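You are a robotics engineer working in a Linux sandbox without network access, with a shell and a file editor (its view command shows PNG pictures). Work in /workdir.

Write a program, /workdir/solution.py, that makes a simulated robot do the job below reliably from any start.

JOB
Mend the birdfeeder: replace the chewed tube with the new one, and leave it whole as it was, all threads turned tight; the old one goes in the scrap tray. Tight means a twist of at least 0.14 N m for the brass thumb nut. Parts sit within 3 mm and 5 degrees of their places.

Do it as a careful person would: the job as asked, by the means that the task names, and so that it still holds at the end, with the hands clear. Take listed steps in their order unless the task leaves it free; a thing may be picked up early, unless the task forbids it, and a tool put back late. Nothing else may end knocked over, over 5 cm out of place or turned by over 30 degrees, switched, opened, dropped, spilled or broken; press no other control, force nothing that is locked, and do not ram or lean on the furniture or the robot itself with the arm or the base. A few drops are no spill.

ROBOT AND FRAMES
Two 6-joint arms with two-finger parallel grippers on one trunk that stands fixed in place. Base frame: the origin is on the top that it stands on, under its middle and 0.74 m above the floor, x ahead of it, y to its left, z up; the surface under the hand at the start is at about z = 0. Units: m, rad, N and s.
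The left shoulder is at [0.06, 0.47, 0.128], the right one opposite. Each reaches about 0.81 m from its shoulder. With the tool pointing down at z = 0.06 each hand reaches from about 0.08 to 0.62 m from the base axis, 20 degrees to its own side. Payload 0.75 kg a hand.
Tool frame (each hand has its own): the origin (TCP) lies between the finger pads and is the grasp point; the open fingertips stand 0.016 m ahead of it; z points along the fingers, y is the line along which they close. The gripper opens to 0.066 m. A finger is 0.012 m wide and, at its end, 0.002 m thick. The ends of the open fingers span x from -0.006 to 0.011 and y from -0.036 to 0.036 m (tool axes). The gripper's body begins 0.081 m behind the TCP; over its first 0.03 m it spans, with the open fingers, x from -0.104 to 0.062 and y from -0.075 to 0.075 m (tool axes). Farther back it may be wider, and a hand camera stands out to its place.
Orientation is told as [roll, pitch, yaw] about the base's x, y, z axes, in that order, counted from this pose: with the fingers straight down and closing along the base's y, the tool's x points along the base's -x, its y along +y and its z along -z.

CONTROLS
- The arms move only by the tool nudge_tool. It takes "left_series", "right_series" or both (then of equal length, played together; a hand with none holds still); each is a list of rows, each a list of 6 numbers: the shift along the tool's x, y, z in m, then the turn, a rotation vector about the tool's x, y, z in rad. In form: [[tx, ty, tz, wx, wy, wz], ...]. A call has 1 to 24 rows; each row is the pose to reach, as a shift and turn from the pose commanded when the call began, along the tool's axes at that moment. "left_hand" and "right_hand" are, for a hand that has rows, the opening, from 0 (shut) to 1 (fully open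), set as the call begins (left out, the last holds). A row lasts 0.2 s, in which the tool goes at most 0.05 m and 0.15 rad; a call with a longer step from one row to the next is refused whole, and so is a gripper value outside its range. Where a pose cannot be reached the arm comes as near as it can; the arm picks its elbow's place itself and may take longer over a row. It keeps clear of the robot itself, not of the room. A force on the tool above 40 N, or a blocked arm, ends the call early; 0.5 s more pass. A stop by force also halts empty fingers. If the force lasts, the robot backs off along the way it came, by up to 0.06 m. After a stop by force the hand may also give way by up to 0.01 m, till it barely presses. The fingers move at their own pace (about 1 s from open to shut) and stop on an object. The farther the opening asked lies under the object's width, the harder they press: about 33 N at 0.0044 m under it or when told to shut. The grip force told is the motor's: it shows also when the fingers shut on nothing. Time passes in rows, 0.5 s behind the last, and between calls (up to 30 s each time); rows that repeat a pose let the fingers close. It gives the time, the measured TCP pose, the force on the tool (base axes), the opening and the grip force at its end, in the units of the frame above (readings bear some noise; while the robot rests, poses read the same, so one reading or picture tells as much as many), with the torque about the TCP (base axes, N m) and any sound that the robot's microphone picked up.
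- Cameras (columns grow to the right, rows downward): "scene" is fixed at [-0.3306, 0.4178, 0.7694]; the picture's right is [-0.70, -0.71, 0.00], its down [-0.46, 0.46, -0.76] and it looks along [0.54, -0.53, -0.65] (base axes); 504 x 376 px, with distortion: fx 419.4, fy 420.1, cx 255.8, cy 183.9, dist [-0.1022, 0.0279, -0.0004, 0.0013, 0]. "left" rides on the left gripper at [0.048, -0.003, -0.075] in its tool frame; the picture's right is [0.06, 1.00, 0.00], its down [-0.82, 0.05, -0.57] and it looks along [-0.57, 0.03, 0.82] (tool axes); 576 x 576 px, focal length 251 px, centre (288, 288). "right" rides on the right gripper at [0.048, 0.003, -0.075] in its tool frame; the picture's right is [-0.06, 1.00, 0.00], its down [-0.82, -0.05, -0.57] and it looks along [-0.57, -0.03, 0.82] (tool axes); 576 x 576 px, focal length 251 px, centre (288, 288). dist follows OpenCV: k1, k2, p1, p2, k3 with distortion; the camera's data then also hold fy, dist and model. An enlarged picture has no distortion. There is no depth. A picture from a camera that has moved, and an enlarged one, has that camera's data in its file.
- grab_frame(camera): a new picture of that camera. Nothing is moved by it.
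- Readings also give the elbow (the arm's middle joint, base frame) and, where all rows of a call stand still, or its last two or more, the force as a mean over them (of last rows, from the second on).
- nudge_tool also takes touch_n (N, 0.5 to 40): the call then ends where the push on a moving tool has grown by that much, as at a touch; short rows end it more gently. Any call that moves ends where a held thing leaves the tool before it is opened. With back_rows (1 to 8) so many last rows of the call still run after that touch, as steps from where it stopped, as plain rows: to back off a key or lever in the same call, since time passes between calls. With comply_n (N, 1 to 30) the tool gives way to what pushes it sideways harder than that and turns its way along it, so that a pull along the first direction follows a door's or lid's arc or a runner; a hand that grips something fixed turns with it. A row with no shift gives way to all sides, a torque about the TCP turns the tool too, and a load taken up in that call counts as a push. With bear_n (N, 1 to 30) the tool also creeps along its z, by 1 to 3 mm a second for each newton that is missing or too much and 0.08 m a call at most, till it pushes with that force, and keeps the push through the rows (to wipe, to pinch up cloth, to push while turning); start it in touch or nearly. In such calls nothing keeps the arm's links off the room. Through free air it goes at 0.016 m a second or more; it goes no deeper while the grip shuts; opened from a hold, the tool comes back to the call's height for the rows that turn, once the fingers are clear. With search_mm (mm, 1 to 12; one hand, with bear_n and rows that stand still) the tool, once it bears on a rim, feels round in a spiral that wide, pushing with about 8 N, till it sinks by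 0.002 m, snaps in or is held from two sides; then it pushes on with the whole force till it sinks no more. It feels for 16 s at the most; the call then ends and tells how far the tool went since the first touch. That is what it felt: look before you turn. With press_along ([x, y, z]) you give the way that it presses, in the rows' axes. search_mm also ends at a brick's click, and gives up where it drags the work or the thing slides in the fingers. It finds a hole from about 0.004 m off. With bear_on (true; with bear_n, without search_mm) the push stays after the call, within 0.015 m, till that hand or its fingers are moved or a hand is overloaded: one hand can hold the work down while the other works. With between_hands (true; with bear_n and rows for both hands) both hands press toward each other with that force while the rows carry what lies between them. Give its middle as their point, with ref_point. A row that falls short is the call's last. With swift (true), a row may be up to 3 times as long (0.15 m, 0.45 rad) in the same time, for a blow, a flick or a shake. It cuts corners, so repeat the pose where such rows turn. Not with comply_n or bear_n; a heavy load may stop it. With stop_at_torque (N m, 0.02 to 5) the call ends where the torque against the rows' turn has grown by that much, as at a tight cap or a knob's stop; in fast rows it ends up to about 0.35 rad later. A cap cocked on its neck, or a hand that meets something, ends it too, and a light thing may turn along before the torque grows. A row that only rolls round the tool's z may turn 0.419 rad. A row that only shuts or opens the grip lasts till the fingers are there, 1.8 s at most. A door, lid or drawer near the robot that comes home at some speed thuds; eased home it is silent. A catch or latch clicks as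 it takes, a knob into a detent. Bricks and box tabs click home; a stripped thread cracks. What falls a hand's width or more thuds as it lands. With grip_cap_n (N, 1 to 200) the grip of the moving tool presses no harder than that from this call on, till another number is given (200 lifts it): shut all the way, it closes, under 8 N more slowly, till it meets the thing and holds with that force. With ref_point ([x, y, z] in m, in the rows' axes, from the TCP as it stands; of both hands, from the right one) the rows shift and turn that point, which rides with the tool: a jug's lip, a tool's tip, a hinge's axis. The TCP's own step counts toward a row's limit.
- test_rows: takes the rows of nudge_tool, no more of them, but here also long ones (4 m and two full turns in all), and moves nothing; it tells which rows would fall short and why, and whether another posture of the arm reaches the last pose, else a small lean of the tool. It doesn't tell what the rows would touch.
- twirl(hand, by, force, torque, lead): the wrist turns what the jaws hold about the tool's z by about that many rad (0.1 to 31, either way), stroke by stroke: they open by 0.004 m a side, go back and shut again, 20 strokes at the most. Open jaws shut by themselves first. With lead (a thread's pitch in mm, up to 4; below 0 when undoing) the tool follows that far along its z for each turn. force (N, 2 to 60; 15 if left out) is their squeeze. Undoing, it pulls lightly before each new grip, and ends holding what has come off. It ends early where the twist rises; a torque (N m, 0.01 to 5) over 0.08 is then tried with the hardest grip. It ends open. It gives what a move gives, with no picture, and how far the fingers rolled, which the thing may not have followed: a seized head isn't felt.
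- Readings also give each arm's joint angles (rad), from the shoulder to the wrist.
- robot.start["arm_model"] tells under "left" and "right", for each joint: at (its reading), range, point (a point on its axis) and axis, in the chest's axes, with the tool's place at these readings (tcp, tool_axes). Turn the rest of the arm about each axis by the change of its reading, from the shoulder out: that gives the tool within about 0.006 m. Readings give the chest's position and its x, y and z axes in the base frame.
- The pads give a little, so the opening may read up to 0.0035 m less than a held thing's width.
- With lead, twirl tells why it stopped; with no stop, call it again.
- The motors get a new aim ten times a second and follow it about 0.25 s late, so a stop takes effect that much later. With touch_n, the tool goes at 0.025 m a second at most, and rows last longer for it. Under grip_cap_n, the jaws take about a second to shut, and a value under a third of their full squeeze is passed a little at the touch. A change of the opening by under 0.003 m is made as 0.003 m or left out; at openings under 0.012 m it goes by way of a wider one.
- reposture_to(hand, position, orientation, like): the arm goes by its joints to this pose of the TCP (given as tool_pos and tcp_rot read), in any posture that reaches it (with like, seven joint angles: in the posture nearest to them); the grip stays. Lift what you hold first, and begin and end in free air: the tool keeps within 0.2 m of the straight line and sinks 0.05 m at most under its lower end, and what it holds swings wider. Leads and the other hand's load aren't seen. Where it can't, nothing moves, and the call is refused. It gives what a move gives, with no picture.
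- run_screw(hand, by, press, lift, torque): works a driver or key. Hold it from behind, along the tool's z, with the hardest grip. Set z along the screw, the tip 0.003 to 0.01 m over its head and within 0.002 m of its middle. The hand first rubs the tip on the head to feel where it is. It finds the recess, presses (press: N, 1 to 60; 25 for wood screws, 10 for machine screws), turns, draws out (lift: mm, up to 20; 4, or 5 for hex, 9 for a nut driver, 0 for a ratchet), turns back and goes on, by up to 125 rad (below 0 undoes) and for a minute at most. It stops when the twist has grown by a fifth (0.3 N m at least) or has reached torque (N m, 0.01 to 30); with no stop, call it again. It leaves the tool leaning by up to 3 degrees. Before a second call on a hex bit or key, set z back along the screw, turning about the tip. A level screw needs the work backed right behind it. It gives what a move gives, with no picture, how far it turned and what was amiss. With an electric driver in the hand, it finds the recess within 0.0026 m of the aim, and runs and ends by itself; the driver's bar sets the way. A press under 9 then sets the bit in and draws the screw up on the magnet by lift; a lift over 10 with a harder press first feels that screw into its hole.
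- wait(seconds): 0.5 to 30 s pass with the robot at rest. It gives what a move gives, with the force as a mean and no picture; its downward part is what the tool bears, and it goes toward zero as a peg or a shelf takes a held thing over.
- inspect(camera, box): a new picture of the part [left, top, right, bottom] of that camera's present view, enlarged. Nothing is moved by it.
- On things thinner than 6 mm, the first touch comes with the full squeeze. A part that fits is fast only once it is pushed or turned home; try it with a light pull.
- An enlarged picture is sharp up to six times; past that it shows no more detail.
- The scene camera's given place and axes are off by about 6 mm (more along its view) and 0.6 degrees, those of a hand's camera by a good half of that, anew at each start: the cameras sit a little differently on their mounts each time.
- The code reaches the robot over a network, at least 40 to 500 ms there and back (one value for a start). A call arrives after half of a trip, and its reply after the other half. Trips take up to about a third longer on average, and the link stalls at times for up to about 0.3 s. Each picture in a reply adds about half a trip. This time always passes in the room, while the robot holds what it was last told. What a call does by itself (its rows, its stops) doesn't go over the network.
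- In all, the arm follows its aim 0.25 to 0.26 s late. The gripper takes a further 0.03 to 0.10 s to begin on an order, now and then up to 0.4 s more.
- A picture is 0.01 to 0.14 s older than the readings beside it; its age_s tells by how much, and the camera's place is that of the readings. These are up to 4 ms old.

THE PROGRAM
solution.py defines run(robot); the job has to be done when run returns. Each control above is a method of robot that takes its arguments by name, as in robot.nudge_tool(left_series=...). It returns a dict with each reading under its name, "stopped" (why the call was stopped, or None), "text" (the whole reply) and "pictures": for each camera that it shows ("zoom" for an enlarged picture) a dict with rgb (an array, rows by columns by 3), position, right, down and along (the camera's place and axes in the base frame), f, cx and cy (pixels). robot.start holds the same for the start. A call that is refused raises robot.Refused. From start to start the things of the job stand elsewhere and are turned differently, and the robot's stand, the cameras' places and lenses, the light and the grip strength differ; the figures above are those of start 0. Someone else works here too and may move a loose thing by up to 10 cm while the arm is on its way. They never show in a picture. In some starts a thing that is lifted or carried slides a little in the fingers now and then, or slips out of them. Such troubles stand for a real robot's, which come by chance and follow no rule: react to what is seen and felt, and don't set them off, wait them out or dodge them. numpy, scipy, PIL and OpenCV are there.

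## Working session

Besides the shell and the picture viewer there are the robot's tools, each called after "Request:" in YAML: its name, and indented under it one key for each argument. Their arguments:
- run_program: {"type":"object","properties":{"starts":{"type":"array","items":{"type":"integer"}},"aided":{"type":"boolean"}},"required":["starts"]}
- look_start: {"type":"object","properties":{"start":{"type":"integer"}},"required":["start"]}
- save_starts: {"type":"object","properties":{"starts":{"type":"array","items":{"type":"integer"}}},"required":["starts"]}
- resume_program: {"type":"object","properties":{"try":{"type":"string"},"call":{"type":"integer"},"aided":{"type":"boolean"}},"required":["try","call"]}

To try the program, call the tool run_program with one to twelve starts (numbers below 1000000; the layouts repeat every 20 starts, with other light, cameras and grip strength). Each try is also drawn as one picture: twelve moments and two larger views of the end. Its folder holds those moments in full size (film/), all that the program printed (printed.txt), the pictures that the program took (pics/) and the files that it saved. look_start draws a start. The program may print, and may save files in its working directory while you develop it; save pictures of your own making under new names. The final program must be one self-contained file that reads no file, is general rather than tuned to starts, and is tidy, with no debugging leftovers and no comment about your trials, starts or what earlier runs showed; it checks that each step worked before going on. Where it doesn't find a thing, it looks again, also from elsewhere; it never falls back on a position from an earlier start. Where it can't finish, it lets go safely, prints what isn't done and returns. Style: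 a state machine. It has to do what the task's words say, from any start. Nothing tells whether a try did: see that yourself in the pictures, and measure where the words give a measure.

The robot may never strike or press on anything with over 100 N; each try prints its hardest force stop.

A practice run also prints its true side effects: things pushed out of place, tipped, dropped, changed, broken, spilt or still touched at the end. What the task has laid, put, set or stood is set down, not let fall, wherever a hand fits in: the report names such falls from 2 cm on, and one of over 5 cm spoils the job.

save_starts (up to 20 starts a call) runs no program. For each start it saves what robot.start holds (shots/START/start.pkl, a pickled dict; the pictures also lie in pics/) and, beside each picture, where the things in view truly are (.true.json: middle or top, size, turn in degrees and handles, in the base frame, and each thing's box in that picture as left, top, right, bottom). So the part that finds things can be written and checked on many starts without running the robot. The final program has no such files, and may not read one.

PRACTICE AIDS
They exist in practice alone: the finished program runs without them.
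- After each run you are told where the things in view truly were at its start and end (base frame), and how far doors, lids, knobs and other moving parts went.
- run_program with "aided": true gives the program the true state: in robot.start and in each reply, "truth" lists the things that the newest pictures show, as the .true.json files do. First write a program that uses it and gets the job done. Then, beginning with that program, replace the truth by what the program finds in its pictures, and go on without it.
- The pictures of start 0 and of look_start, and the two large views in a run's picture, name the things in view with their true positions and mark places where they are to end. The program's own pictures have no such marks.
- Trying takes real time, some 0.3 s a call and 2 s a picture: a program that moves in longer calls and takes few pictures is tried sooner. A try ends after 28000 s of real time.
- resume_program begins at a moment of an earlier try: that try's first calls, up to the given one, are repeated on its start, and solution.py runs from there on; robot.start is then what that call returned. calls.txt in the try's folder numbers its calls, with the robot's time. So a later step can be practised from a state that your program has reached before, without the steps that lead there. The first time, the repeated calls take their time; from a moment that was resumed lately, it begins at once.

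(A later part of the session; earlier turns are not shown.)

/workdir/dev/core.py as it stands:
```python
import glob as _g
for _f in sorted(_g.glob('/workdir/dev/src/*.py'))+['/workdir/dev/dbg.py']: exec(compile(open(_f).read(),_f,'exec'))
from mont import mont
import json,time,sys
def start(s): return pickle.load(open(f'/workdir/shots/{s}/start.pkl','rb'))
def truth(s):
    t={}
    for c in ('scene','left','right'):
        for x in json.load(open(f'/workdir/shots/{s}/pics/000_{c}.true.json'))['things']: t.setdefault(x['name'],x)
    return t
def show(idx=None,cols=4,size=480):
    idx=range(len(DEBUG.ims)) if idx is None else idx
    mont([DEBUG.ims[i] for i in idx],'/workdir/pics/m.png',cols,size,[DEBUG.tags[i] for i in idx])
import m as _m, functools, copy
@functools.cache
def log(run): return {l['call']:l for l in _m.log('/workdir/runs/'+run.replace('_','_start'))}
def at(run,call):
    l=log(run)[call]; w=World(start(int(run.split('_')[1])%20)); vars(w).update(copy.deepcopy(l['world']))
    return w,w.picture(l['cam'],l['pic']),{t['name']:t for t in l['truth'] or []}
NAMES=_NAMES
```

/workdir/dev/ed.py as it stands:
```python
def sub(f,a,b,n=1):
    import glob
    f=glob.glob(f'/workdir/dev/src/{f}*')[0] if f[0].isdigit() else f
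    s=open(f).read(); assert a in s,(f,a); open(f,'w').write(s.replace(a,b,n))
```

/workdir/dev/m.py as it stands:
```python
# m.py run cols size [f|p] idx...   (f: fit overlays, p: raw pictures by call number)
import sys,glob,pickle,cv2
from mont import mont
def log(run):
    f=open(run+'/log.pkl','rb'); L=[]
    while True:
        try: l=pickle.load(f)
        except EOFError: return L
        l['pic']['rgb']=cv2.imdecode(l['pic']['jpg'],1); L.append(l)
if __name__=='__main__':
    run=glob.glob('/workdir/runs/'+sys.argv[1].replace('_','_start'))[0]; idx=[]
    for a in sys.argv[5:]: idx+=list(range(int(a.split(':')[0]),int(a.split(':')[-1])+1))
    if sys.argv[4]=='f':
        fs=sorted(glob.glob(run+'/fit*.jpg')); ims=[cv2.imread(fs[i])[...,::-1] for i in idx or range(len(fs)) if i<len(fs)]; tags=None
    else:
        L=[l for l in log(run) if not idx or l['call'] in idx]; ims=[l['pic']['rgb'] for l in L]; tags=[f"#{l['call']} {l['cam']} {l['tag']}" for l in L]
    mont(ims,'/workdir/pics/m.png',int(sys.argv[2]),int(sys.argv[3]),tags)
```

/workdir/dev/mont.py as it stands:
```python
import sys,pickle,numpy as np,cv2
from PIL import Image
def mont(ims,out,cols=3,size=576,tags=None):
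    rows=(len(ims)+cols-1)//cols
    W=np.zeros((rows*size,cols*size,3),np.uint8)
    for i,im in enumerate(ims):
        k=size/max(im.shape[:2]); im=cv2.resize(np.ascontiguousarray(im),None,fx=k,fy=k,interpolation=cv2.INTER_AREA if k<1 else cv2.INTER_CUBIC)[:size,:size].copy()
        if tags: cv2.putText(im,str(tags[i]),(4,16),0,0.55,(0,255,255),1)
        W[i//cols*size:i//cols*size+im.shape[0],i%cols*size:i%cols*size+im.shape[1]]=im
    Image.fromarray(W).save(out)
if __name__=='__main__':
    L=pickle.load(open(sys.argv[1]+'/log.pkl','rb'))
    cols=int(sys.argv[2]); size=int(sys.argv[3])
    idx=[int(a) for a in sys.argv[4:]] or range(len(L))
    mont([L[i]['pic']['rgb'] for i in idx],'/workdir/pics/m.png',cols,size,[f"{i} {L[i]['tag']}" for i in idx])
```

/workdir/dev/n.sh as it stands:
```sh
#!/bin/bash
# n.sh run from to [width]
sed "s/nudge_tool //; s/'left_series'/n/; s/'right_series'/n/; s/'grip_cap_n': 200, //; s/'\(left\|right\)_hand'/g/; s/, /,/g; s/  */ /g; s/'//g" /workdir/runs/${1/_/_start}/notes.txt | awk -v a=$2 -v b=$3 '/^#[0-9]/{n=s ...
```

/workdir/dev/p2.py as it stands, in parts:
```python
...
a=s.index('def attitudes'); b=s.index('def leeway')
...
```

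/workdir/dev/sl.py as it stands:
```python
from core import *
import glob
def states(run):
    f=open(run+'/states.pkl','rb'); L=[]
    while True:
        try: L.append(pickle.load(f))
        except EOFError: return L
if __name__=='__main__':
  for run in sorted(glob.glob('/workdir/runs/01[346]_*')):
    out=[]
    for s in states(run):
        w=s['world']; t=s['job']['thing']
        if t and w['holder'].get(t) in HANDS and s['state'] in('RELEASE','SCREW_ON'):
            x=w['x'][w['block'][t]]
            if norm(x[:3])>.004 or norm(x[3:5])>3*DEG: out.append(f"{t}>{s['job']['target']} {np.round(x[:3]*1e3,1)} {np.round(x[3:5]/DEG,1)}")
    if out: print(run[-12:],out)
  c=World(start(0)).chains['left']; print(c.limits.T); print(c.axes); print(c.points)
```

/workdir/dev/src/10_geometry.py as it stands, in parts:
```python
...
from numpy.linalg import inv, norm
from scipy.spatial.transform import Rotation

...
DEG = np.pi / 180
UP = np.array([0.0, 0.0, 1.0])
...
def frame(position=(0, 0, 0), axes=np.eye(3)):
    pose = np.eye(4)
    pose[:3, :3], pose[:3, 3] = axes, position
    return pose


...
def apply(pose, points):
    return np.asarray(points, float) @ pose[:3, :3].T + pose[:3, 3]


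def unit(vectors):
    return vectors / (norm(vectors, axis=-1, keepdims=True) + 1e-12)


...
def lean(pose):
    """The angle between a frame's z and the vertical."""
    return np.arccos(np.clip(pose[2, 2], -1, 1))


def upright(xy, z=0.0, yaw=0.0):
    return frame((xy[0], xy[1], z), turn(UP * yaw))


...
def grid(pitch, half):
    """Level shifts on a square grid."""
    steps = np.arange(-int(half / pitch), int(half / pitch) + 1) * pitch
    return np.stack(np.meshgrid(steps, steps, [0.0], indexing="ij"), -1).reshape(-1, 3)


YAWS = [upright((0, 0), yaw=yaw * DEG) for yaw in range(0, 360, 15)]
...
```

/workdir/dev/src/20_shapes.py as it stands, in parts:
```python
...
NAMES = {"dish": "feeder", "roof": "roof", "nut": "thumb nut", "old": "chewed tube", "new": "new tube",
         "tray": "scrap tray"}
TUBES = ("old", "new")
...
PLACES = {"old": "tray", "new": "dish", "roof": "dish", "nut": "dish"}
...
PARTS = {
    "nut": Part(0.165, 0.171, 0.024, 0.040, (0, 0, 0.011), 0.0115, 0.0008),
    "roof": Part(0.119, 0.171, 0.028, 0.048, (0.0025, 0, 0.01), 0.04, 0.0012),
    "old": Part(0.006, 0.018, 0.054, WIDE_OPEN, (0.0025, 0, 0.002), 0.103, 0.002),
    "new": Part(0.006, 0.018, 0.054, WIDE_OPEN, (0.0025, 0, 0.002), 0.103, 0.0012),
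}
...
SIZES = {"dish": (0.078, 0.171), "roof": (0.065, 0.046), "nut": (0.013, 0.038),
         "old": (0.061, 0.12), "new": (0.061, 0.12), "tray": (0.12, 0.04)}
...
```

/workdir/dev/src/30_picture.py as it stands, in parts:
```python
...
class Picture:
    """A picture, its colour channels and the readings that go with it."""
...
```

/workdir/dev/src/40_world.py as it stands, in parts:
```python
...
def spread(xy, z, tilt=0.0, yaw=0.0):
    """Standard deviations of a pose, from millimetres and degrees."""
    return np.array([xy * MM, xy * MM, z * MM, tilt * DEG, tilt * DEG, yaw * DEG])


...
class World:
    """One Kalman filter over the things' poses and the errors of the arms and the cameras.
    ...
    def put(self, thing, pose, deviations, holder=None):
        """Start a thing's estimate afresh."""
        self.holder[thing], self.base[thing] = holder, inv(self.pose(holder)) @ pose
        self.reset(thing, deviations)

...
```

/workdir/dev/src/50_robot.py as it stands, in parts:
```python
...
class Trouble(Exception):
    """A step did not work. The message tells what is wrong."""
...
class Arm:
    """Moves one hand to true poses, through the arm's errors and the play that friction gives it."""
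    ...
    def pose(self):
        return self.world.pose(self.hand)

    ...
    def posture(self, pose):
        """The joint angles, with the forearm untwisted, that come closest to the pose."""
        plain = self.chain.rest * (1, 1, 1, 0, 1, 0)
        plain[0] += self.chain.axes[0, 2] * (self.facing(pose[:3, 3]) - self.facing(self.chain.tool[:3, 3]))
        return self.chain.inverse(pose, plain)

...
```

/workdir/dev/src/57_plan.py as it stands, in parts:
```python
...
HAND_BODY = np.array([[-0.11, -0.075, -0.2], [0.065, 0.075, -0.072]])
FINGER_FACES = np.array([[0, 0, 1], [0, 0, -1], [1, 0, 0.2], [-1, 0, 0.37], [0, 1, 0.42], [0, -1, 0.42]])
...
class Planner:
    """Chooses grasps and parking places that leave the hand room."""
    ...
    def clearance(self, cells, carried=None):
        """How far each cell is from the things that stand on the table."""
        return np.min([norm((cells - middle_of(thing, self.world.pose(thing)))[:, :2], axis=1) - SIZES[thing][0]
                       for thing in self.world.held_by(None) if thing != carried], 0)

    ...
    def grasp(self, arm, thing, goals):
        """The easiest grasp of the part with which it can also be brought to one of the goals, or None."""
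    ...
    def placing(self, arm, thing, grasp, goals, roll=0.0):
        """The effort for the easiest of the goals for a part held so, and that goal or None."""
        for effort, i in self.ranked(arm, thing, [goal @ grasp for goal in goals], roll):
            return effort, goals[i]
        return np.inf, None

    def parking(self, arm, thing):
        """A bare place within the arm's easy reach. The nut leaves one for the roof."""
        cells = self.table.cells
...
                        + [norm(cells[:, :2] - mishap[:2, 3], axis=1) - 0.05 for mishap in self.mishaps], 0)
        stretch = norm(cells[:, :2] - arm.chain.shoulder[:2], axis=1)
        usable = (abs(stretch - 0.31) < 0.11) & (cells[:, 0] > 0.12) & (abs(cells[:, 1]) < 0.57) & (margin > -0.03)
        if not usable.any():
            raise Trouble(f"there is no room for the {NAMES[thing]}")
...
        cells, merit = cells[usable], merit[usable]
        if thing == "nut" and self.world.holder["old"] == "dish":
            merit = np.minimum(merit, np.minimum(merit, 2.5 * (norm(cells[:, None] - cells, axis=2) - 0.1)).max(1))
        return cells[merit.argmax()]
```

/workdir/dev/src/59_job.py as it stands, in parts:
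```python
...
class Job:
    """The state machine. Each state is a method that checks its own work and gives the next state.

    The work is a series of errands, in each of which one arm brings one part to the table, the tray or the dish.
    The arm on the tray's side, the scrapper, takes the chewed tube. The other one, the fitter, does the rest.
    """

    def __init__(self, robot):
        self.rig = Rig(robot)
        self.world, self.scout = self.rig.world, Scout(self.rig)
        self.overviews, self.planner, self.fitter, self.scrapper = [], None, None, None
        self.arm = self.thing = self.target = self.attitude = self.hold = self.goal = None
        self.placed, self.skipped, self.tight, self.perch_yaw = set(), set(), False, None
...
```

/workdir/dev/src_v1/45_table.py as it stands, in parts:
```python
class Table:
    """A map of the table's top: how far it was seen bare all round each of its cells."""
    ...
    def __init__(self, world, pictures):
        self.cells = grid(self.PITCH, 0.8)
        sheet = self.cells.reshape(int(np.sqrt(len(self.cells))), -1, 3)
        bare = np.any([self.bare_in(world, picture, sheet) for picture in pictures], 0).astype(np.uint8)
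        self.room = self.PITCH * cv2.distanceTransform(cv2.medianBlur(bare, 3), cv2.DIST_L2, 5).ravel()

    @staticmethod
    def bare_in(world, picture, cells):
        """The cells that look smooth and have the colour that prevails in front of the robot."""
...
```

View /workdir/pics/m.png

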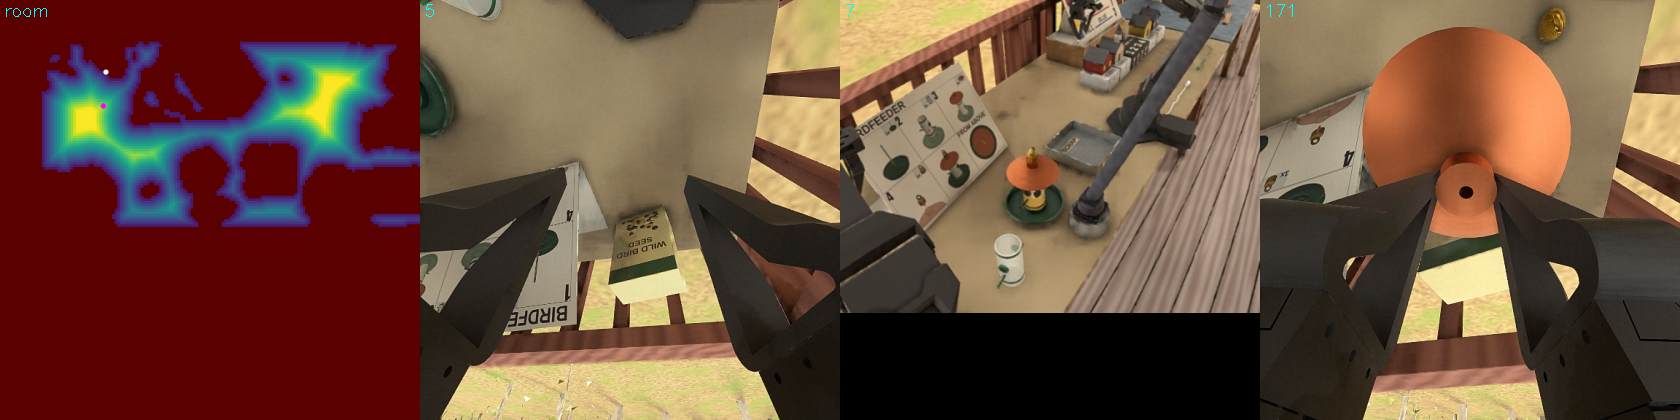

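```bash
cd /workdir/dev; python3 - <<'EOF'
from ed import sub
sub('57','''                finger_room = (local[:len(obstacles)] @ FINGER_FACES.T - fingers).max(1).min()
''','''                beside = local[:len(obstacles)][abs(local[:len(obstacles), 1]) > PARTS[thing].width / 3]
                finger_room = (beside @ FINGER_FACES.T - fingers).max(1).min()
''')
sub('57','''+ 0.02 * (apart[len(obstacles):] < 0).sum()''','''+ np.clip(0.03 - apart[len(obstacles):], 0, 0.04).sum()''')
sub('57','''axis=1) < 0.2] + UP * 0.14''','''axis=1) < 0.2] + UP * 0.145''')
sub('57','''self.clearance(cells, thing) - 0.08]''','''2.5 * (self.clearance(cells, thing) - 0.08)]''')
sub('57','''        merit = np.minimum(margin, 0.05) - 0.01 * abs(cells[:, 1]) - 0.3 * np.maximum(0.27 - stretch, 0)
''','''        merit = np.minimum(margin, 0.07) - 0.01 * abs(cells[:, 1]) - 0.25 * abs(stretch - 0.255)
''')
sub('57','''np.minimum(merit, norm(cells[:, None] - cells, axis=2) - 0.1).max(1))''','''np.minimum(merit, 2.5 * (norm(cells[:, None] - cells, axis=2) - 0.1)).max(1))''')
EOF
cat > g3.py <<'EOF'
from core import *
import glob
from sl import states
ims=[];tags=[]
for d in sorted(glob.glob('/workdir/runs/01[346]_*')):
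    n=int(d.split('start')[1]); S=[s for s in states(d) if s['state']=='CHOOSE']
    if not S: continue
    w=World(start(n%20)); T=truth(n%20); o=f'{n:2d}'
    for l in list(log(d.split('/')[-1].replace('start','')).values())[:14]:
        for t in l['truth'] or []: T[t['name']]=t
    log.cache_clear()
    class R: world=w
    s=S[0]; vars(w).update(s['world']); a=Arm(R,s['job']['fitter']); b=Arm(R,s['job']['scrapper'])
    t=Table.__new__(Table); t.cells=grid(t.PITCH,.8); t.room=s['room'].astype(float); P=Planner(w,t)
    pts=[np.array([[9,9,9.]])]
    for k,x in T.items():
        if 'carton' in k or 'leaf' in k:
            u=np.mgrid[-1:1:21j,-1:1:11j,-1:1:11j].reshape(3,-1).T
            if 'leaf' in k: u[:,1]*=(1-u[:,2])/2
            pts.append(apply(upright(x['centre'],x['centre'][2],x['yaw']*DEG),u*np.array(x['size'])/2))
    pts=np.concatenate(pts)
    def clear(p):
        l=apply(inv(p),pts); return np.maximum(HAND_BODY[0]-l,l-HAND_BODY[1]).max(1).min()*100
    room=t.room.reshape(161,161); im=cv2.applyColorMap(np.clip(room*1800,0,255).astype(np.uint8),cv2.COLORMAP_VIRIDIS)[...,::-1].copy(); im[room==0]=(90,0,0)
    im=cv2.resize(im[::-1,::-1],None,fx=4,fy=4,interpolation=cv2.INTER_NEAREST); px=lambda p:(int(322-p[1]*400),int(322-p[0]*400))
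    for p in pts[pts[:,2]<.01]: cv2.circle(im,px(p),1,(255,255,255),-1)
    for th,arm in (('nut',a),('roof',a),('old',b),('new',a)):
        t0=time.time()
        place=P.parking(arm,th) if th in('nut','roof') else apply(w.pose(PLACES[th]),UP*.005)
        goals=[frame(place)@y for y in YAWS] if th!='new' else [upright(place,.006,y) for y in(np.pi/2,-np.pi/2)]
        h=P.grasp(arm,th,goals); e,g=P.placing(arm,th,h,goals)
        for H in (w.pose(th)@h,g@h):
            cv2.polylines(im,[np.array([px(p) for p in apply(H,[[-.11,-.075,-.08],[-.11,.075,-.08],[.065,.075,-.08],[.065,-.075,-.08]])])],True,(255,128,255) if th in TUBES else (255,255,0)) if H[2,3]<.13 else 0
        H=g@h if th in('nut','roof') else w.pose(th)@h
        o+=f" | {th} "+(f"{np.round(place[:2]*100).astype(int)} " if th in('nut','roof') else '')+f"t{180-lean(H)/DEG:.0f} r{arm.posture(H)[5]/DEG:.0f} c{min(clear(H),99):.0f}"
        if th=='roof': o+=f" path{min(norm(pts[pts[:,2]>.18][:,None,:2]-np.linspace(w.pose(th)[:2,3],place[:2],30),axis=2).min()*100-6.5,99):.0f}"
        cv2.circle(im,px(place),int(SIZES[th][0]*400),(255,0,0),1); w.put(th,g,spread(0,0),None if th in('nut','roof') else PLACES[th])
    print(o); ims.append(im[70:390,20:340] if a.side>0 else im[70:390,304:624]); tags.append(str(n))
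mont(ims[:24],'/workdir/pics/m.png',6,270,tags[:24])
EOF
python3 g3.py
```

```text
 0 | nut [30 37] t0 r8 c5 | roof [31 51] t0 r6 c4 path11 | old t20 r-13 c13 | new t0 r-40 c12
 1 | nut [31 43] t0 r-6 c4 | roof [31 56] t0 r-5 c4 path12 | old t30 r-18 c11 | new t0 r-44 c7
10 | nut [29 36] t0 r-4 c1 | roof [31 51] t0 r6 c4 path8 | old t20 r-12 c13 | new t0 r-42 c15
19 | nut [ 27 -41] t0 r1 c21 | roof [ 28 -55] t0 r-109 c26 path24 | old t20 r-14 c17 | new t0 r-13 c20
 2 | nut [30 38] t0 r5 c1 | roof [32 50] t0 r-7 c5 path10 | old t20 r-13 c16 | new t0 r-67 c12
 3 | nut [30 39] t0 r3 c5 | roof [31 51] t0 r6 c4 path12 | old t20 r-15 c13 | new t0 r1 c4
 4 | nut [ 25 -35] t0 r2 c29 | roof [ 26 -24] t0 r-41 c26 path23 | old t20 r-13 c15 | new t0 r7 c16
 5 | nut [30 38] t0 r5 c5 | roof [31 51] t0 r6 c4 path12 | old t20 r-11 c13 | new t0 r-68 c11
 6 | nut [30 37] t0 r-7 c5 | roof [31 51] t0 r6 c4 path10 | old t20 r-15 c11 | new t0 r17 c4
 7 | nut [31 51] t0 r6 c4 | roof [34 39] t0 r1 c1 path9 | old t20 r-13 c8 | new t0 r-29 c8
 8 | nut [24 29] t0 r-0 c4 | roof [31 42] t0 r-4 c4 path12 | old t30 r-15 c11 | new t0 r86 c17
 9 | nut [29 37] t0 r8 c2 | roof [31 51] t0 r6 c4 path12 | old t20 r-13 c12 | new t0 r61 c13
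12 | nut [29 35] t0 r-2 c6 | roof [31 51] t0 r6 c4 path9 | old t20 r-14 c10 | new t0 r-65 c12
13 | nut [30 37] t0 r-7 c5 | roof [31 50] t0 r-7 c6 path11 | old t20 r-12 c11 | new t0 r12 c12
14 | nut [26 31] t0 r-6 c5 | roof [31 42] t0 r-4 c4 path7 | old t20 r-17 c8 | new t0 r-33 c13
15 | nut [29 41] t0 r-0 c1 | roof [36 51] t0 r-8 c1 path6 | old t20 r-17 c13 | new t0 r7 c17
16 | nut [27 32] t0 r6 c7 | roof [32 46] t0 r2 c5 path10 | old t20 r-14 c12 | new t0 r42 c10
17 | nut [30 50] t0 r8 c5 | roof [29 38] t0 r6 c2 path6 | old t20 r-14 c13 | new t0 r-38 c11
18 | nut [28 33] t0 r2 c2 | roof [31 45] t0 r5 c6 path10 | old t20 r-15 c8 | new t0 r-17 c18
23 | nut [30 51] t0 r5 c5 | roof [30 39] t0 r3 c5 path13 | old t20 r-14 c13 | new t0 r16 c5
31 | nut [22 27] t0 r6 c7 | roof [30 38] t0 r5 c5 path11 | old t20 r-17 c9 | new t0 r55 c14
39 | nut [ 13 -25] t0 r-3 c10 | roof [ 27 -36] t0 r-2 c18 path25 | old t20 r-15 c17 | new t10 r-92 c11
43 | nut [31 38] t0 r5 c4 | roof [31 51] t0 r6 c4 path12 | old t20 r-14 c13 | new t0 r2 c4
59 | nut [ 13 -25] t0 r-3 c10 | roof [ 27 -36] t0 r-2 c18 path25 | old t20 r-32 c14 | new t10 r-79 c11
```

View /workdir/pics/m.png

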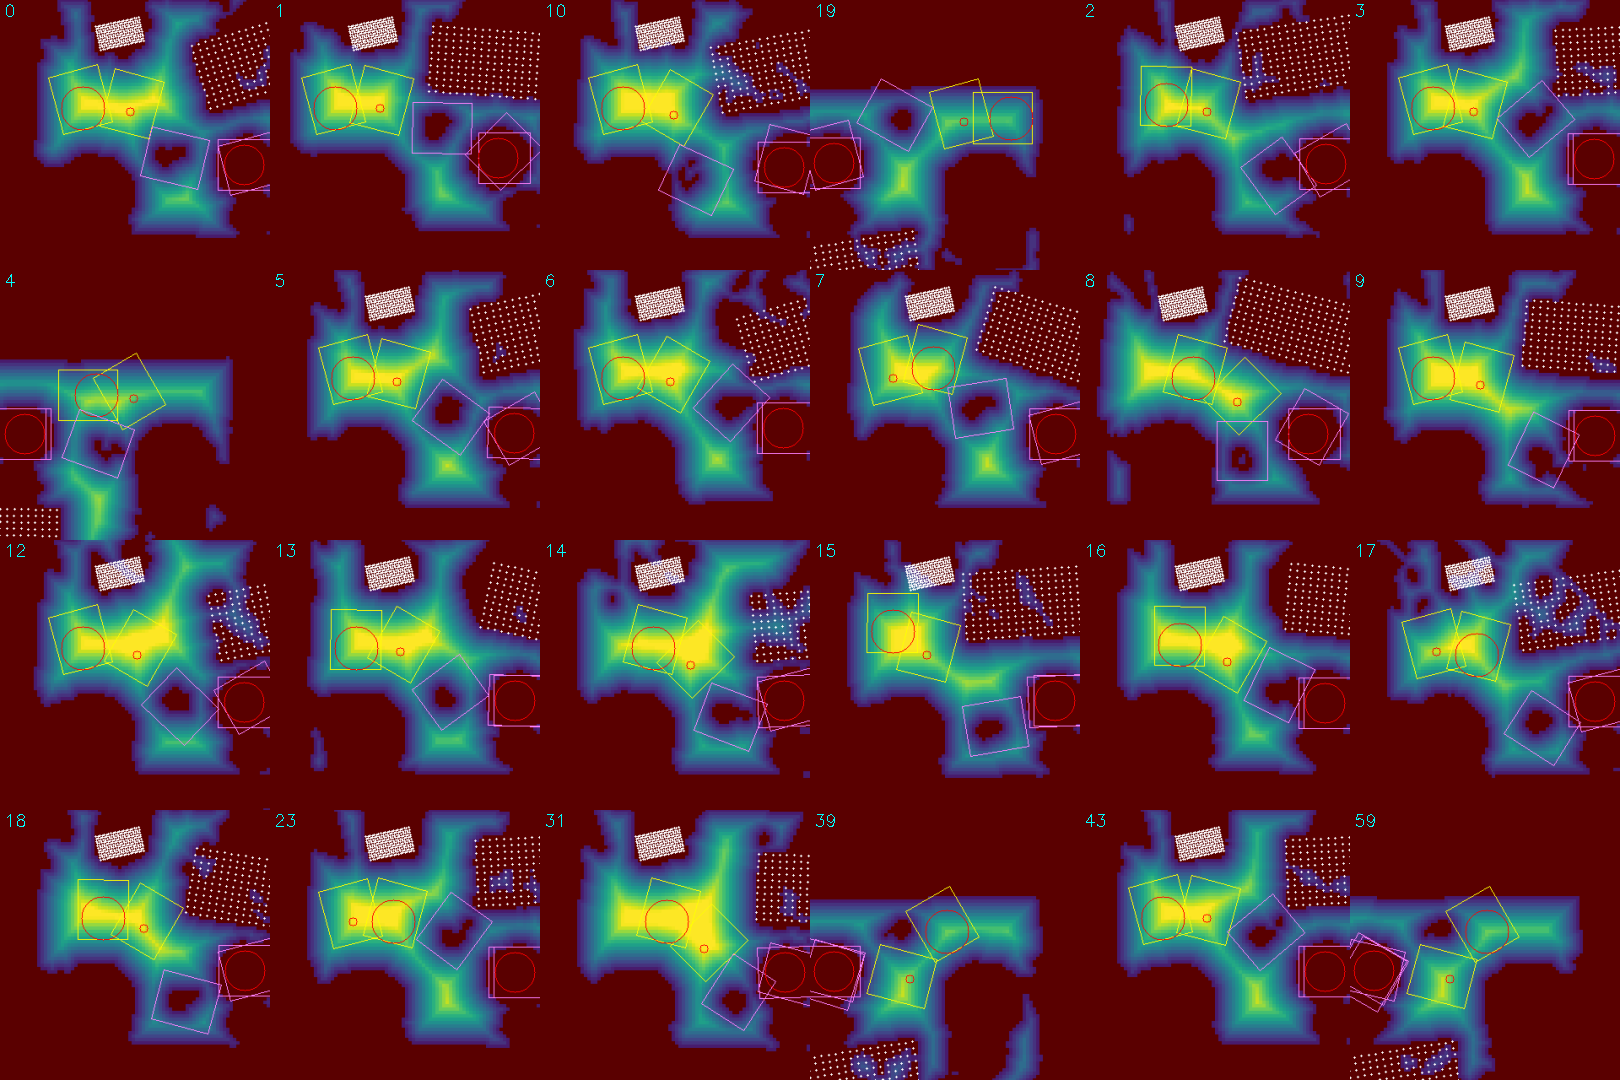

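```bash
cd /workdir/dev; python3 - <<'EOF'
from ed import sub
sub('45','''        bare = np.any([self.bare_in(world, picture, sheet) for picture in pictures], 0).astype(np.uint8)
        self.room = self.PITCH * cv2.distanceTransform(cv2.medianBlur(bare, 3), cv2.DIST_L2, 5).ravel()
''','''        patches = [cv2.medianBlur(np.uint8(self.bare_in(world, picture, sheet)), 3) for picture in pictures]
        # Narrow patches do not count: they may be plain parts of a thing that has the table's colour.
        bare = np.max([cv2.morphologyEx(patch, cv2.MORPH_OPEN, np.ones((5, 5))) for patch in patches], 0)
        self.room = self.PITCH * cv2.distanceTransform(bare, cv2.DIST_L2, 5).ravel()
''')
sub('57','''        cells = self.table.cells
        margin = np.min([self.table.room - 0.07, 2.5 * (self.clearance(cells, thing) - 0.08)]
                        + [norm(cells[:, :2] - mishap[:2, 3], axis=1) - 0.05 for mishap in self.mishaps], 0)
        stretch = norm(cells[:, :2] - arm.chain.shoulder[:2], axis=1)
        usable = (abs(stretch - 0.31) < 0.11) & (cells[:, 0] > 0.12) & (abs(cells[:, 1]) < 0.57) & (margin > -0.03)
        if not usable.any():
            raise Trouble(f"there is no room for the {NAMES[thing]}")
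        merit = np.minimum(margin, 0.07) - 0.01 * abs(cells[:, 1]) - 0.25 * abs(stretch - 0.255)
        cells, merit = cells[usable], merit[usable]
''','''        cells, room = self.table.cells, self.table.room
        outward = (cells - arm.chain.shoulder) * (1, 1, 0)
        stretch = norm(outward, axis=1)
        margin = np.min([room - 0.055, 2.5 * (self.clearance(cells, thing) - 0.08)]
                        + [norm(cells[:, :2] - mishap[:2, 3], axis=1) - 0.05 for mishap in self.mishaps], 0)
        usable = (abs(stretch - 0.31) < 0.11) & (cells[:, 0] > 0.12) & (abs(cells[:, 1]) < 0.57) & (margin > -0.02)
        if not usable.any():
            raise Trouble(f"there is no room for the {NAMES[thing]}")
        cells, hands = cells[usable], (cells + 0.03 * unit(outward))[usable]
        margin = np.minimum(margin[usable], KDTree(self.clutter).query(hands)[0] / 2)
        merit = np.minimum(margin, 0.08) - 0.01 * abs(cells[:, 1]) - 0.3 * abs(stretch[usable] - 0.24)
''')
sub('10','from scipy.spatial.transform','from scipy.spatial import KDTree\nfrom scipy.spatial.transform')
s=open('g3.py').read()
s=s.replace("    log.cache_clear()\n","    LL=[l for l in log(d.split('/')[-1].replace('start','')).values() if l['tag'].startswith('SURVEY') and l['pic']['f']<(440 if l['cam']=='scene' else 275) and np.hypot(l['pic']['cx']-288,l['pic']['cy']-288)<(1e3 if l['cam']=='scene' else 1)][:6]; log.cache_clear()\n")
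s=s.replace("t=Table.__new__(Table); t.cells=grid(t.PITCH,.8); t.room=s['room'].astype(float);","t=Table(w,[Picture(l['cam'],l['pic'],l['world']['joints'],.066) for l in LL]); o+=f' {len(LL)}';")
s=s.replace("""        o+=f" | {th} "+""","""        if th!='old': o+=f" | {th} "+""")
open('g3.py','w').write(s)
EOF
python3 g3.py
```

```text
 0 6 | nut [29 38] t0 r6 c6 | roof [30 50] t0 r-7 c7 path12 | new t0 r-40 c12
 1 6 | nut [29 43] t0 r-5 c4 | roof [30 55] t0 r-3 c5 path12 | new t0 r-44 c7
10 6 | nut [28 37] t0 r-6 c2 | roof [30 49] t0 r-5 c7 path9 | new t0 r-42 c15
19 6 | nut [ 27 -54] t0 r-4 c32 | roof [ 27 -39] t0 r-9 c20 path24 | new t0 r-13 c20
 2 6 | nut [28 39] t0 r5 c2 | roof [30 51] t0 r5 c5 path11 | new t0 r-67 c12
 3 6 | nut [28 39] t0 r5 c7 | roof [30 51] t0 r5 c5 path12 | new t0 r1 c4
 4 6 | nut [ 24 -36] t0 r1 c29 | roof [ 27 -55] t0 r-110 c31 path23 | new t0 r7 c16
 5 6 | nut [29 51] t0 r5 c6 | roof [29 39] t0 r4 c6 path12 | new t0 r-68 c11
 6 6 | nut [29 37] t0 r-7 c5 | roof [30 50] t0 r-7 c7 path10 | new t0 r17 c4
 7 6 | nut [28 52] t0 r2 c7 | roof [32 41] t0 r-2 c3 path10 | new t0 r-29 c8
 8 6 | nut [24 31] t0 r-3 c4 | roof [30 49] t0 r-5 c7 path12 | new t0 r86 c17
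 9 6 | nut [28 38] t0 r7 c3 | roof [30 50] t0 r-7 c7 path12 | new t0 r61 c13
12 6 | nut [28 36] t0 r-3 c6 | roof [30 49] t0 r-5 c7 path9 | new t0 r-65 c12
13 6 | nut [29 36] t0 r-4 c6 | roof [30 49] t0 r-5 c7 path12 | new t0 r12 c12
14 6 | nut [25 32] t0 r-7 c6 | roof [30 49] t0 r-5 c7 path9 | new t0 r-33 c13
15 6 | nut [29 41] t0 r-0 c1 | roof [29 53] t0 r0 c5 path11 | new t0 r7 c17
16 6 | nut [27 33] t0 r4 c7 | roof [30 46] t0 r2 c7 path12 | new t0 r42 c10
17 6 | nut [27 37] t0 r10 c2 | roof [30 48] t0 r-2 c7 path7 | new t0 r-38 c11
18 6 | nut [22 30] t0 r2 c5 | roof [29 40] t0 r2 c6 path10 | new t0 r-17 c18
23 6 | nut [28 39] t0 r5 c7 | roof [30 51] t0 r5 c5 path12 | new t0 r16 c5
31 6 | nut [21 28] t0 r7 c8 | roof [29 38] t0 r6 c5 path11 | new t0 r55 c14
39 6 | nut [ 13 -25] t0 r-3 c10 | roof [ 26 -36] t0 r-1 c17 path25 | new t10 r-92 c11
43 6 | nut [29 51] t0 r5 c6 | roof [29 39] t0 r4 c6 path14 | new t0 r2 c4
59 6 | nut [ 13 -26] t0 r-3 c11 | roof [ 26 -36] t0 r-1 c17 path25 | new t10 r-79 c11
```

View /workdir/pics/m.png

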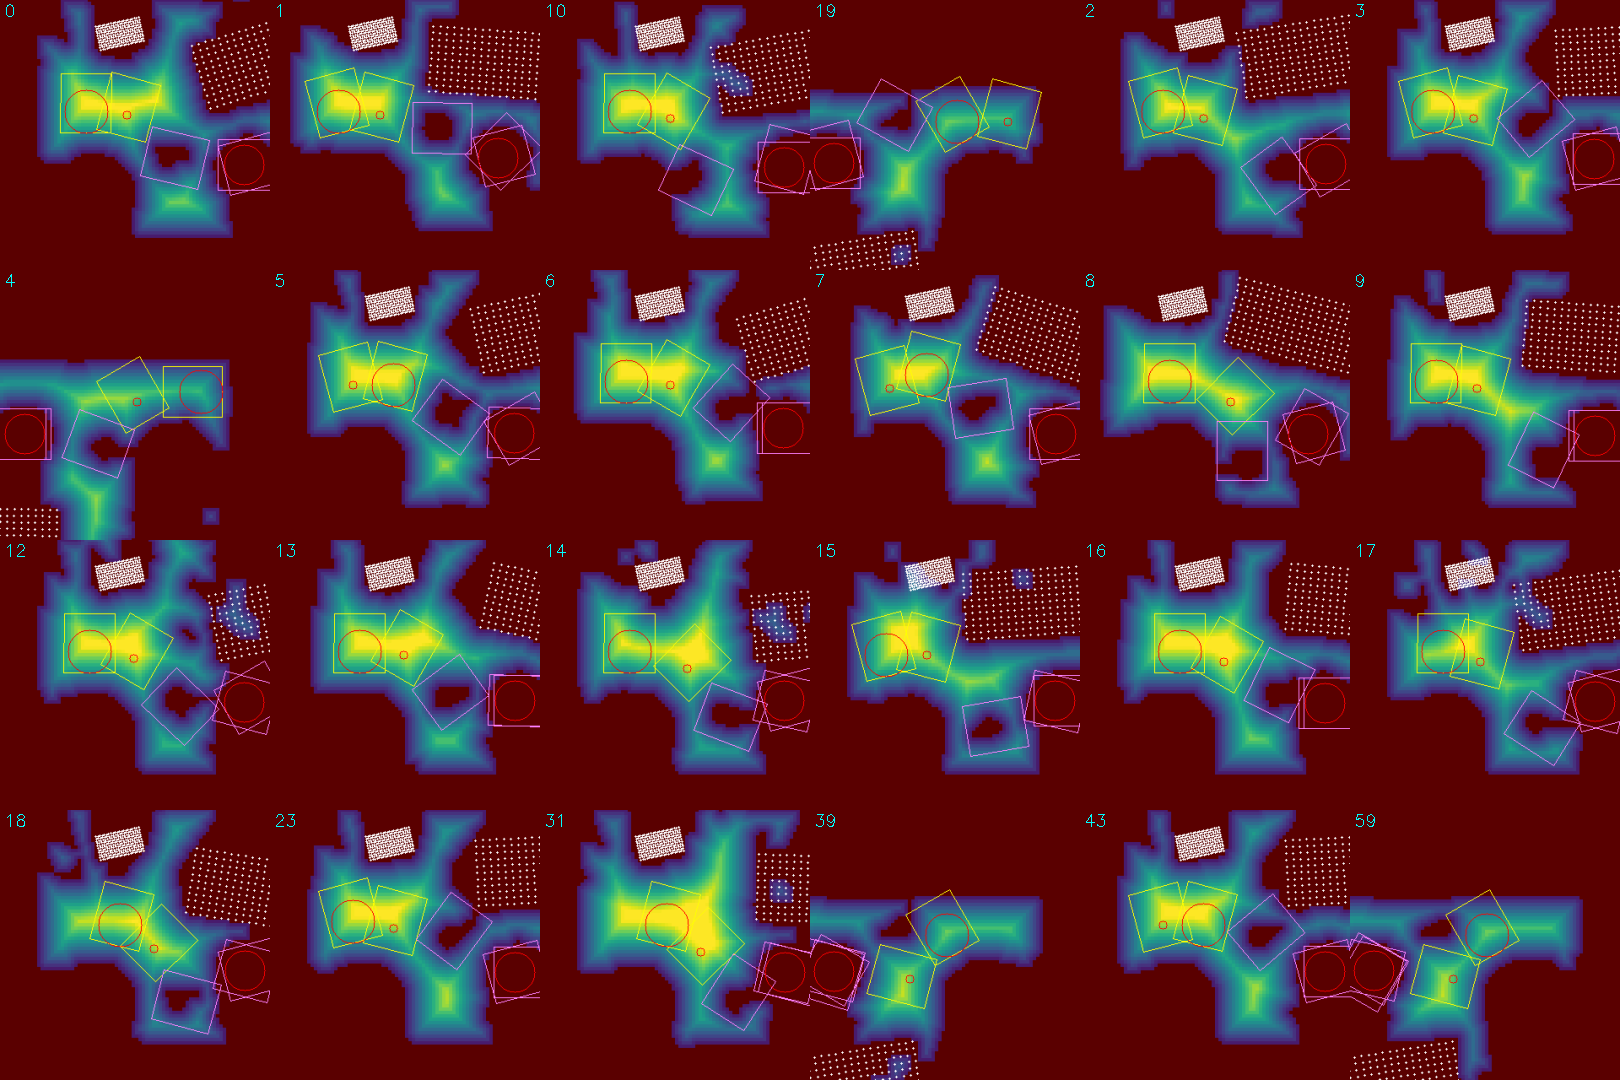

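```bash
cd /workdir/dev; ./n.sh 021_15 374 414 175 | grep -v "text: stops\|match\|inspect" | sed 's/ left / /'; ./n.sh 021_19 355 383 175 | grep -v "text: stops\|match\|inspect" | sed 's/ right / /'
```

```text
#374 t746.3 {n: 2} p [149.9 29.4 187.1] roll 2.695 F [0.9,-6.3,15.7] T [0.27,0.26,0.0] gap 24.2 33.100 
#375 t754.0 {stop_at_torque: 0.08,n: 24} p [150.4 30.7 186.3] roll -0.431 F [-0.2,4.3,8.2] T [0.02,0.18,0.1] gap 24.2 33.100 
#376 t755.0 {n: 1} p [150.3 30.8 186.3] roll -0.430 F [2.2,-12.0,5.0] T [0.3,0.13,-0.01] gap 24.2 32.700 
#377 t756.5 {g: 0.606,n: 2} p [149.9 31.3 186.3] roll -0.430 F [1.9,-5.6,-0.4] T [-0.06,0.02,-0.03] gap 40.2 0.000 
#378 t758.9 {n: 8} p [149.8 31.6 186.8] roll 2.660 F [-0.8,4.1,-3.6] T [-0.16,-0.05,-0.02] gap 40.2 0.000 
 miss [-0.2 2.2 -0.6]
#381 t764.0 {n: 11} p [150.6 28.5 189.1] roll 2.697 F [1.3,-6.6,1.8] T [0.2,0.12,-0.02] gap 40.2 0.100 
 miss [ 0.6 -0.9 1.7]
#382 t767.0 {n: 11} p [149.9 29.2 187.1] roll 2.694 F [-0.3,-4.9,1.1] T [0.11,-0.02,0.03] gap 40.2 0.000 
 miss [-0.1 -0.2 -0.3]
#383 t768.5 {g: 0.0,n: 2} p [149.8 28.9 187.2] roll 2.693 F [0.4,-7.2,2.7] T [0.21,-0.09,0.02] gap 24.2 33.200 
 above 0.029 nut:[152,31,184] y-178.0 t0 dish:[152,31,86] y-91.0 t0
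#384 t769.8 {n: 2} p [149.9 29.1 187.1] roll 2.696 F [-0.3,-3.7,17.9] T [0.19,0.27,-0.05] gap 24.2 33.300 
#385 t771.7 {stop_at_torque: 0.08,n: 24} p [149.6 29.2 187. ] roll 2.375 F [-1.1,0.8,0.4] T [-0.2,-0.11,-0.13] gap 24.2 32.500 STOP stopped in row 4 (left hand): the torq
#386 t772.7 {n: 1} p [149.6 29.2 187. ] roll 2.377 F [-0.4,-0.5,-0.2] T [-0.11,-0.13,-0.14] gap 24.2 32.900 
== TIGHTEN nut >dish c386 t773 est [150. 29.5 183.9] y-105 t1.0 dish [150.1 30.3] nut:[152,31,184] y164.0 t0 dish:[152,31,86] y-91.0 t0
#387 t774.3 {g: 0.606,n: 2} p [149.6 29.2 187. ] roll 2.381 F [0.8,0.1,0.1] T [-0.13,-0.07,-0.02] gap 40.2 0.100 
#388 t775.4 {n: 1} p [150. 29.3 187. ] roll 2.670 F [0.4,0.9,-0.5] T [0.06,0.05,0.03] gap 40.2 0.100 
 miss [-0.1 0. -0.3]
#391 t778.9 {g: 0.0,n: 2} p [149.8 29.2 187. ] roll 2.677 F [0.2,-0.4,-0.3] T [-0.14,-0.12,-0.04] gap 25.0 33.500 
#392 t780.1 {n: 2} p [149.9 29.3 187. ] roll 2.676 F [0.0,-2.5,20.4] T [0.33,0.1,0.0] gap 25.0 32.800 
#393 t781.1 {n: 1} p [149.9 29.3 186.9] roll 2.632 F [-0.2,0.1,18.5] T [0.22,0.1,0.18] gap 25.0 33.200 
#394 t782.2 {n: 1} p [149.8 29.3 186.9] roll 2.577 F [0.7,-1.2,17.9] T [0.29,0.12,0.15] gap 25.0 33.100 
#395 t783.2 {n: 1} p [149.8 29.3 186.7] roll 2.516 F [-0.1,-0.3,15.0] T [0.16,0.09,0.2] gap 25.0 33.100 
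#396 t784.2 {n: 1} p [149.7 29.1 186. ] roll 2.454 F [-0.1,-1.1,14.7] T [0.25,0.07,0.17] gap 25.0 33.100 
#397 t785.2 {n: 1} p [149.4 29.2 185.7] roll 2.383 F [0.0,-0.3,13.9] T [0.3,0.22,0.06] gap 25.0 33.100 
#398 t786.3 {n: 1} p [149.2 29. 185.3] roll 2.328 F [-0.4,2.2,11.8] T [0.09,0.1,0.08] gap 24.6 32.800 
 twists [0.18,0.15,0.2,0.17,0.06,0.08] 11.800 dish:[152,31,86] y-91.0 t0
#399 t787.3 {n: 1} p [149.1 29. 185.2] roll 2.327 F [-0.6,1.4,-0.8] T [-0.26,-0.04,-0.14] gap 24.6 33.200 
#400 t788.7 {g: 0.606,n: 2} p [149. 29.4 185.4] roll 2.336 F [-0.9,3.7,-2.0] T [-0.18,-0.04,-0.04] gap 40.6 0.000 
#401 t789.8 {n: 1} p [149.2 29.4 185.5] roll 2.666 F [-0.2,0.6,0.8] T [0.16,0.02,-0.04] gap 40.6 0.000 
 miss [-0.8 -0.1 -1.7]
#404 t794.9 {n: 11} p [150.3 29.8 180.9] roll 2.708 F [0.3,0.0,-1.1] T [-0.09,0.03,0.01] gap 40.6 0.000 
 miss [ 0.3 0.2 -6.3]
#405 t798.0 {n: 11} p [150.1 29.5 184.1] roll 2.702 F [-0.3,-1.3,-1.5] T [0.03,0.11,-0.02] gap 40.6 0.000 
 miss [ 0.1 -0. -3.1]
#406 t801.0 {n: 11} p [148.9 29.1 185. ] roll 2.704 F [-0.5,3.6,-3.5] T [-0.2,-0.11,0.03] gap 40.6 0.100 
 miss [-1.1 -0.4 -2.2]
#407 t802.6 {g: 0.0,n: 2} p [149.8 29.1 184.9] roll 2.705 F [0.6,-0.1,-0.9] T [-0.1,-0.01,0.05] gap 24.6 33.200 
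#408 t803.9 {n: 2} p [149.8 29.1 184.9] roll 2.710 F [0.3,-0.9,14.3] T [0.11,0.05,0.11] gap 24.6 33.100 
#409 t804.9 {n: 1} p [149.8 29.1 184.9] roll 2.660 F [-0.9,-3.6,17.9] T [0.32,-0.04,0.27] gap 24.6 32.500 
#410 t805.9 {n: 1} p [149.8 29.1 184.9] roll 2.608 F [-0.3,-2.3,17.7] T [0.34,0.02,0.35] gap 24.6 33.100 
 twists [0.27,0.35] 17.700 dish:[152,31,86] y-91.0 t0
#411 t807.0 {n: 1} p [149.6 29.6 184.9] roll 2.607 F [-1.4,5.6,-2.1] T [-0.27,-0.05,-0.03] gap 24.6 32.700 
#412 t808.0 {n: 1} p [149.5 29.9 184.8] roll 2.608 F [-0.8,4.9,-3.1] T [-0.34,0.01,0.01] gap 24.6 33.000 
#413 t809.4 {g: 0.606,n: 2} p [149.5 29.2 184.9] roll 2.607 F [1.3,-5.5,1.3] T [0.24,0.0,0.04] gap 39.8 0.000 
#414 t811.9 {n: 8} p [149.9 29.3 234.5] roll 2.608 F [-1.1,-1.3,0.1] T [0.18,-0.01,0.03] gap 39.8 0.000 
== INSPECT nut >dish c414 t812 est [150. 29.8 183.7] y-105 t0.0 dish [150. 30.3] nut:[152,32,184] y149.0 t0 dish:[152,32,86] y-92.0 t0
 miss [ 0.5 -0.1 0.7]
#356 t602.3 {g: 0.0,n: 2} p [156.2 -27.6 188.8] roll -0.471 F [1.2,4.3,-0.3] T [-0.18,0.19,-0.02] gap 25.0 33.200 
 above 0.229 nut:[153,-30,184] y-31.0 t0 dish:[153,-30,86] y86.0 t0
#357 t603.3 {n: 2} p [156.2 -27.7 188.6] roll -0.469 F [0.3,5.6,18.3] T [-0.23,0.11,-0.04] gap 25.0 33.500 
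#358 t608.9 {stop_at_torque: 0.08,n: 24} p [156.6 -27.3 187.2] roll 2.662 F [-1.8,-5.3,7.9] T [0.14,-0.06,0.05] gap 25.0 33.200 
#359 t609.6 {n: 1} p [156.7 -27.3 187.1] roll 2.664 F [-0.8,-5.9,-3.7] T [0.1,0.04,0.02] gap 25.0 33.000 
#360 t611.6 {g: 0.606,n: 2} p [156.9 -26.9 186.9] roll 2.663 F [0.9,4.1,1.6] T [-0.16,0.07,-0.01] gap 40.0 0.100 
#361 t613.8 {n: 8} p [157.5 -27.3 187.7] roll -0.467 F [-0.1,0.2,-1.6] T [-0.14,0.05,0.0] gap 40.0 0.100 
 miss [ 0.8 -0.3 0.5]
#364 t617.9 {n: 11} p [156.4 -26.4 186.3] roll -0.440 F [-0.2,1.1,-1.0] T [0.09,0.04,0.0] gap 40.0 0.000 
 miss [-0.3 0.6 -0.8]
#365 t619.1 {g: 0.0,n: 2} p [156.5 -26.5 186.4] roll -0.441 F [-0.5,2.5,-1.0] T [0.1,-0.11,0.01] gap 25.0 33.000 
 above -0.281 nut:[153,-30,184] y149.0 t0 dish:[153,-30,86] y86.0 t0
#366 t620.1 {n: 2} p [156.3 -26.5 186.5] roll -0.440 F [0.4,-1.9,14.4] T [-0.2,0.14,-0.02] gap 25.0 33.000 
#367 t621.4 {stop_at_torque: 0.08,n: 24} p [156.6 -26.6 186.2] roll -0.166 F [-1.4,-2.1,0.2] T [0.22,0.07,-0.13] gap 25.0 32.500 STOP stopped in row 3 (right hand): the 
 text: stopped in row 3 (right hand): the torque grew by the amount asked; the commanded pose is now the measured one
#368 t622.2 {n: 1} p [156.5 -26.6 186.2] roll -0.170 F [0.0,-1.4,-0.1] T [0.16,0.11,-0.15] gap 25.0 33.000 
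== TIGHTEN nut >dish c368 t622 est [156.7 -27. 183.7] y-120 t0.4 dish [156.5 -26.9] nut:[153,-30,184] y132.0 t0 dish:[153,-30,86] y86.0 t0
#369 t623.4 {g: 0.606,n: 2} p [156.7 -26.3 186.2] roll -0.184 F [-0.1,1.2,1.8] T [-0.15,0.09,-0.03] gap 40.0 0.100 
#370 t624.1 {n: 1} p [156.5 -26.4 186.2] roll -0.465 F [-1.3,-1.1,0.5] T [-0.1,-0.03,-0.02] gap 40.0 0.100 
 miss [-0.1 0.5 -0.8]
#373 t626.8 {g: 0.0,n: 2} p [156.3 -26.3 186.1] roll -0.469 F [0.4,0.3,2.1] T [-0.08,0.1,0.02] gap 24.5 33.200 
#374 t627.8 {n: 2} p [156.2 -26.3 186.2] roll -0.468 F [-0.8,0.0,17.7] T [-0.15,0.09,0.0] gap 24.5 33.300 
#375 t628.6 {n: 1} p [156.3 -25.9 185.7] roll -0.430 F [-0.5,-3.3,16.0] T [0.04,-0.02,0.17] gap 24.6 32.500 
#376 t629.4 {n: 1} p [156.4 -25.9 185.5] roll -0.371 F [-0.1,1.5,21.1] T [-0.18,0.06,0.2] gap 24.6 33.300 
#377 t630.2 {n: 1} p [156.4 -25.9 185.4] roll -0.312 F [-0.2,-2.3,14.4] T [-0.05,0.03,0.29] gap 24.6 33.500 
#378 t630.9 {n: 1} p [156.5 -25.9 185.2] roll -0.256 F [-1.8,-1.1,13.8] T [-0.1,0.03,0.3] gap 24.7 32.400 
 twists [0.17,0.2,0.29,0.3] 13.800 dish:[153,-30,86] y86.0 t0
#379 t631.7 {n: 1} p [156.4 -26.1 185.1] roll -0.254 F [-0.4,-3.2,0.2] T [0.08,0.08,-0.18] gap 24.6 32.600 
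#380 t632.5 {n: 1} p [156.5 -26. 185.1] roll -0.256 F [-1.7,-3.8,-0.5] T [0.2,-0.04,-0.18] gap 24.6 33.300 
#381 t634.5 {g: 0.606,n: 2} p [156.6 -25.6 185.1] roll -0.258 F [1.4,4.4,2.6] T [-0.14,0.1,-0.02] gap 39.6 0.100 
#382 t636.6 {n: 8} p [156.8 -25.4 229.5] roll -0.273 F [2.8,6.9,2.9] T [-0.17,0.11,-0.04] gap 39.6 0.000 
== INSPECT nut >dish c382 t637 est [156.5 -27. 183.6] y-120 t0.0 dish [156.4 -26.8] nut:[153,-30,184] y123.0 t0 dish:[153,-30,86] y86.0 t0
#383 t640.0 {g: 1.0,n: 14} p [ 111.7 -241.3 185.3] roll 0.002 F [1.0,1.0,-1.9] T [0.16,-0.02,0.02] gap 65.6 0.000 
```

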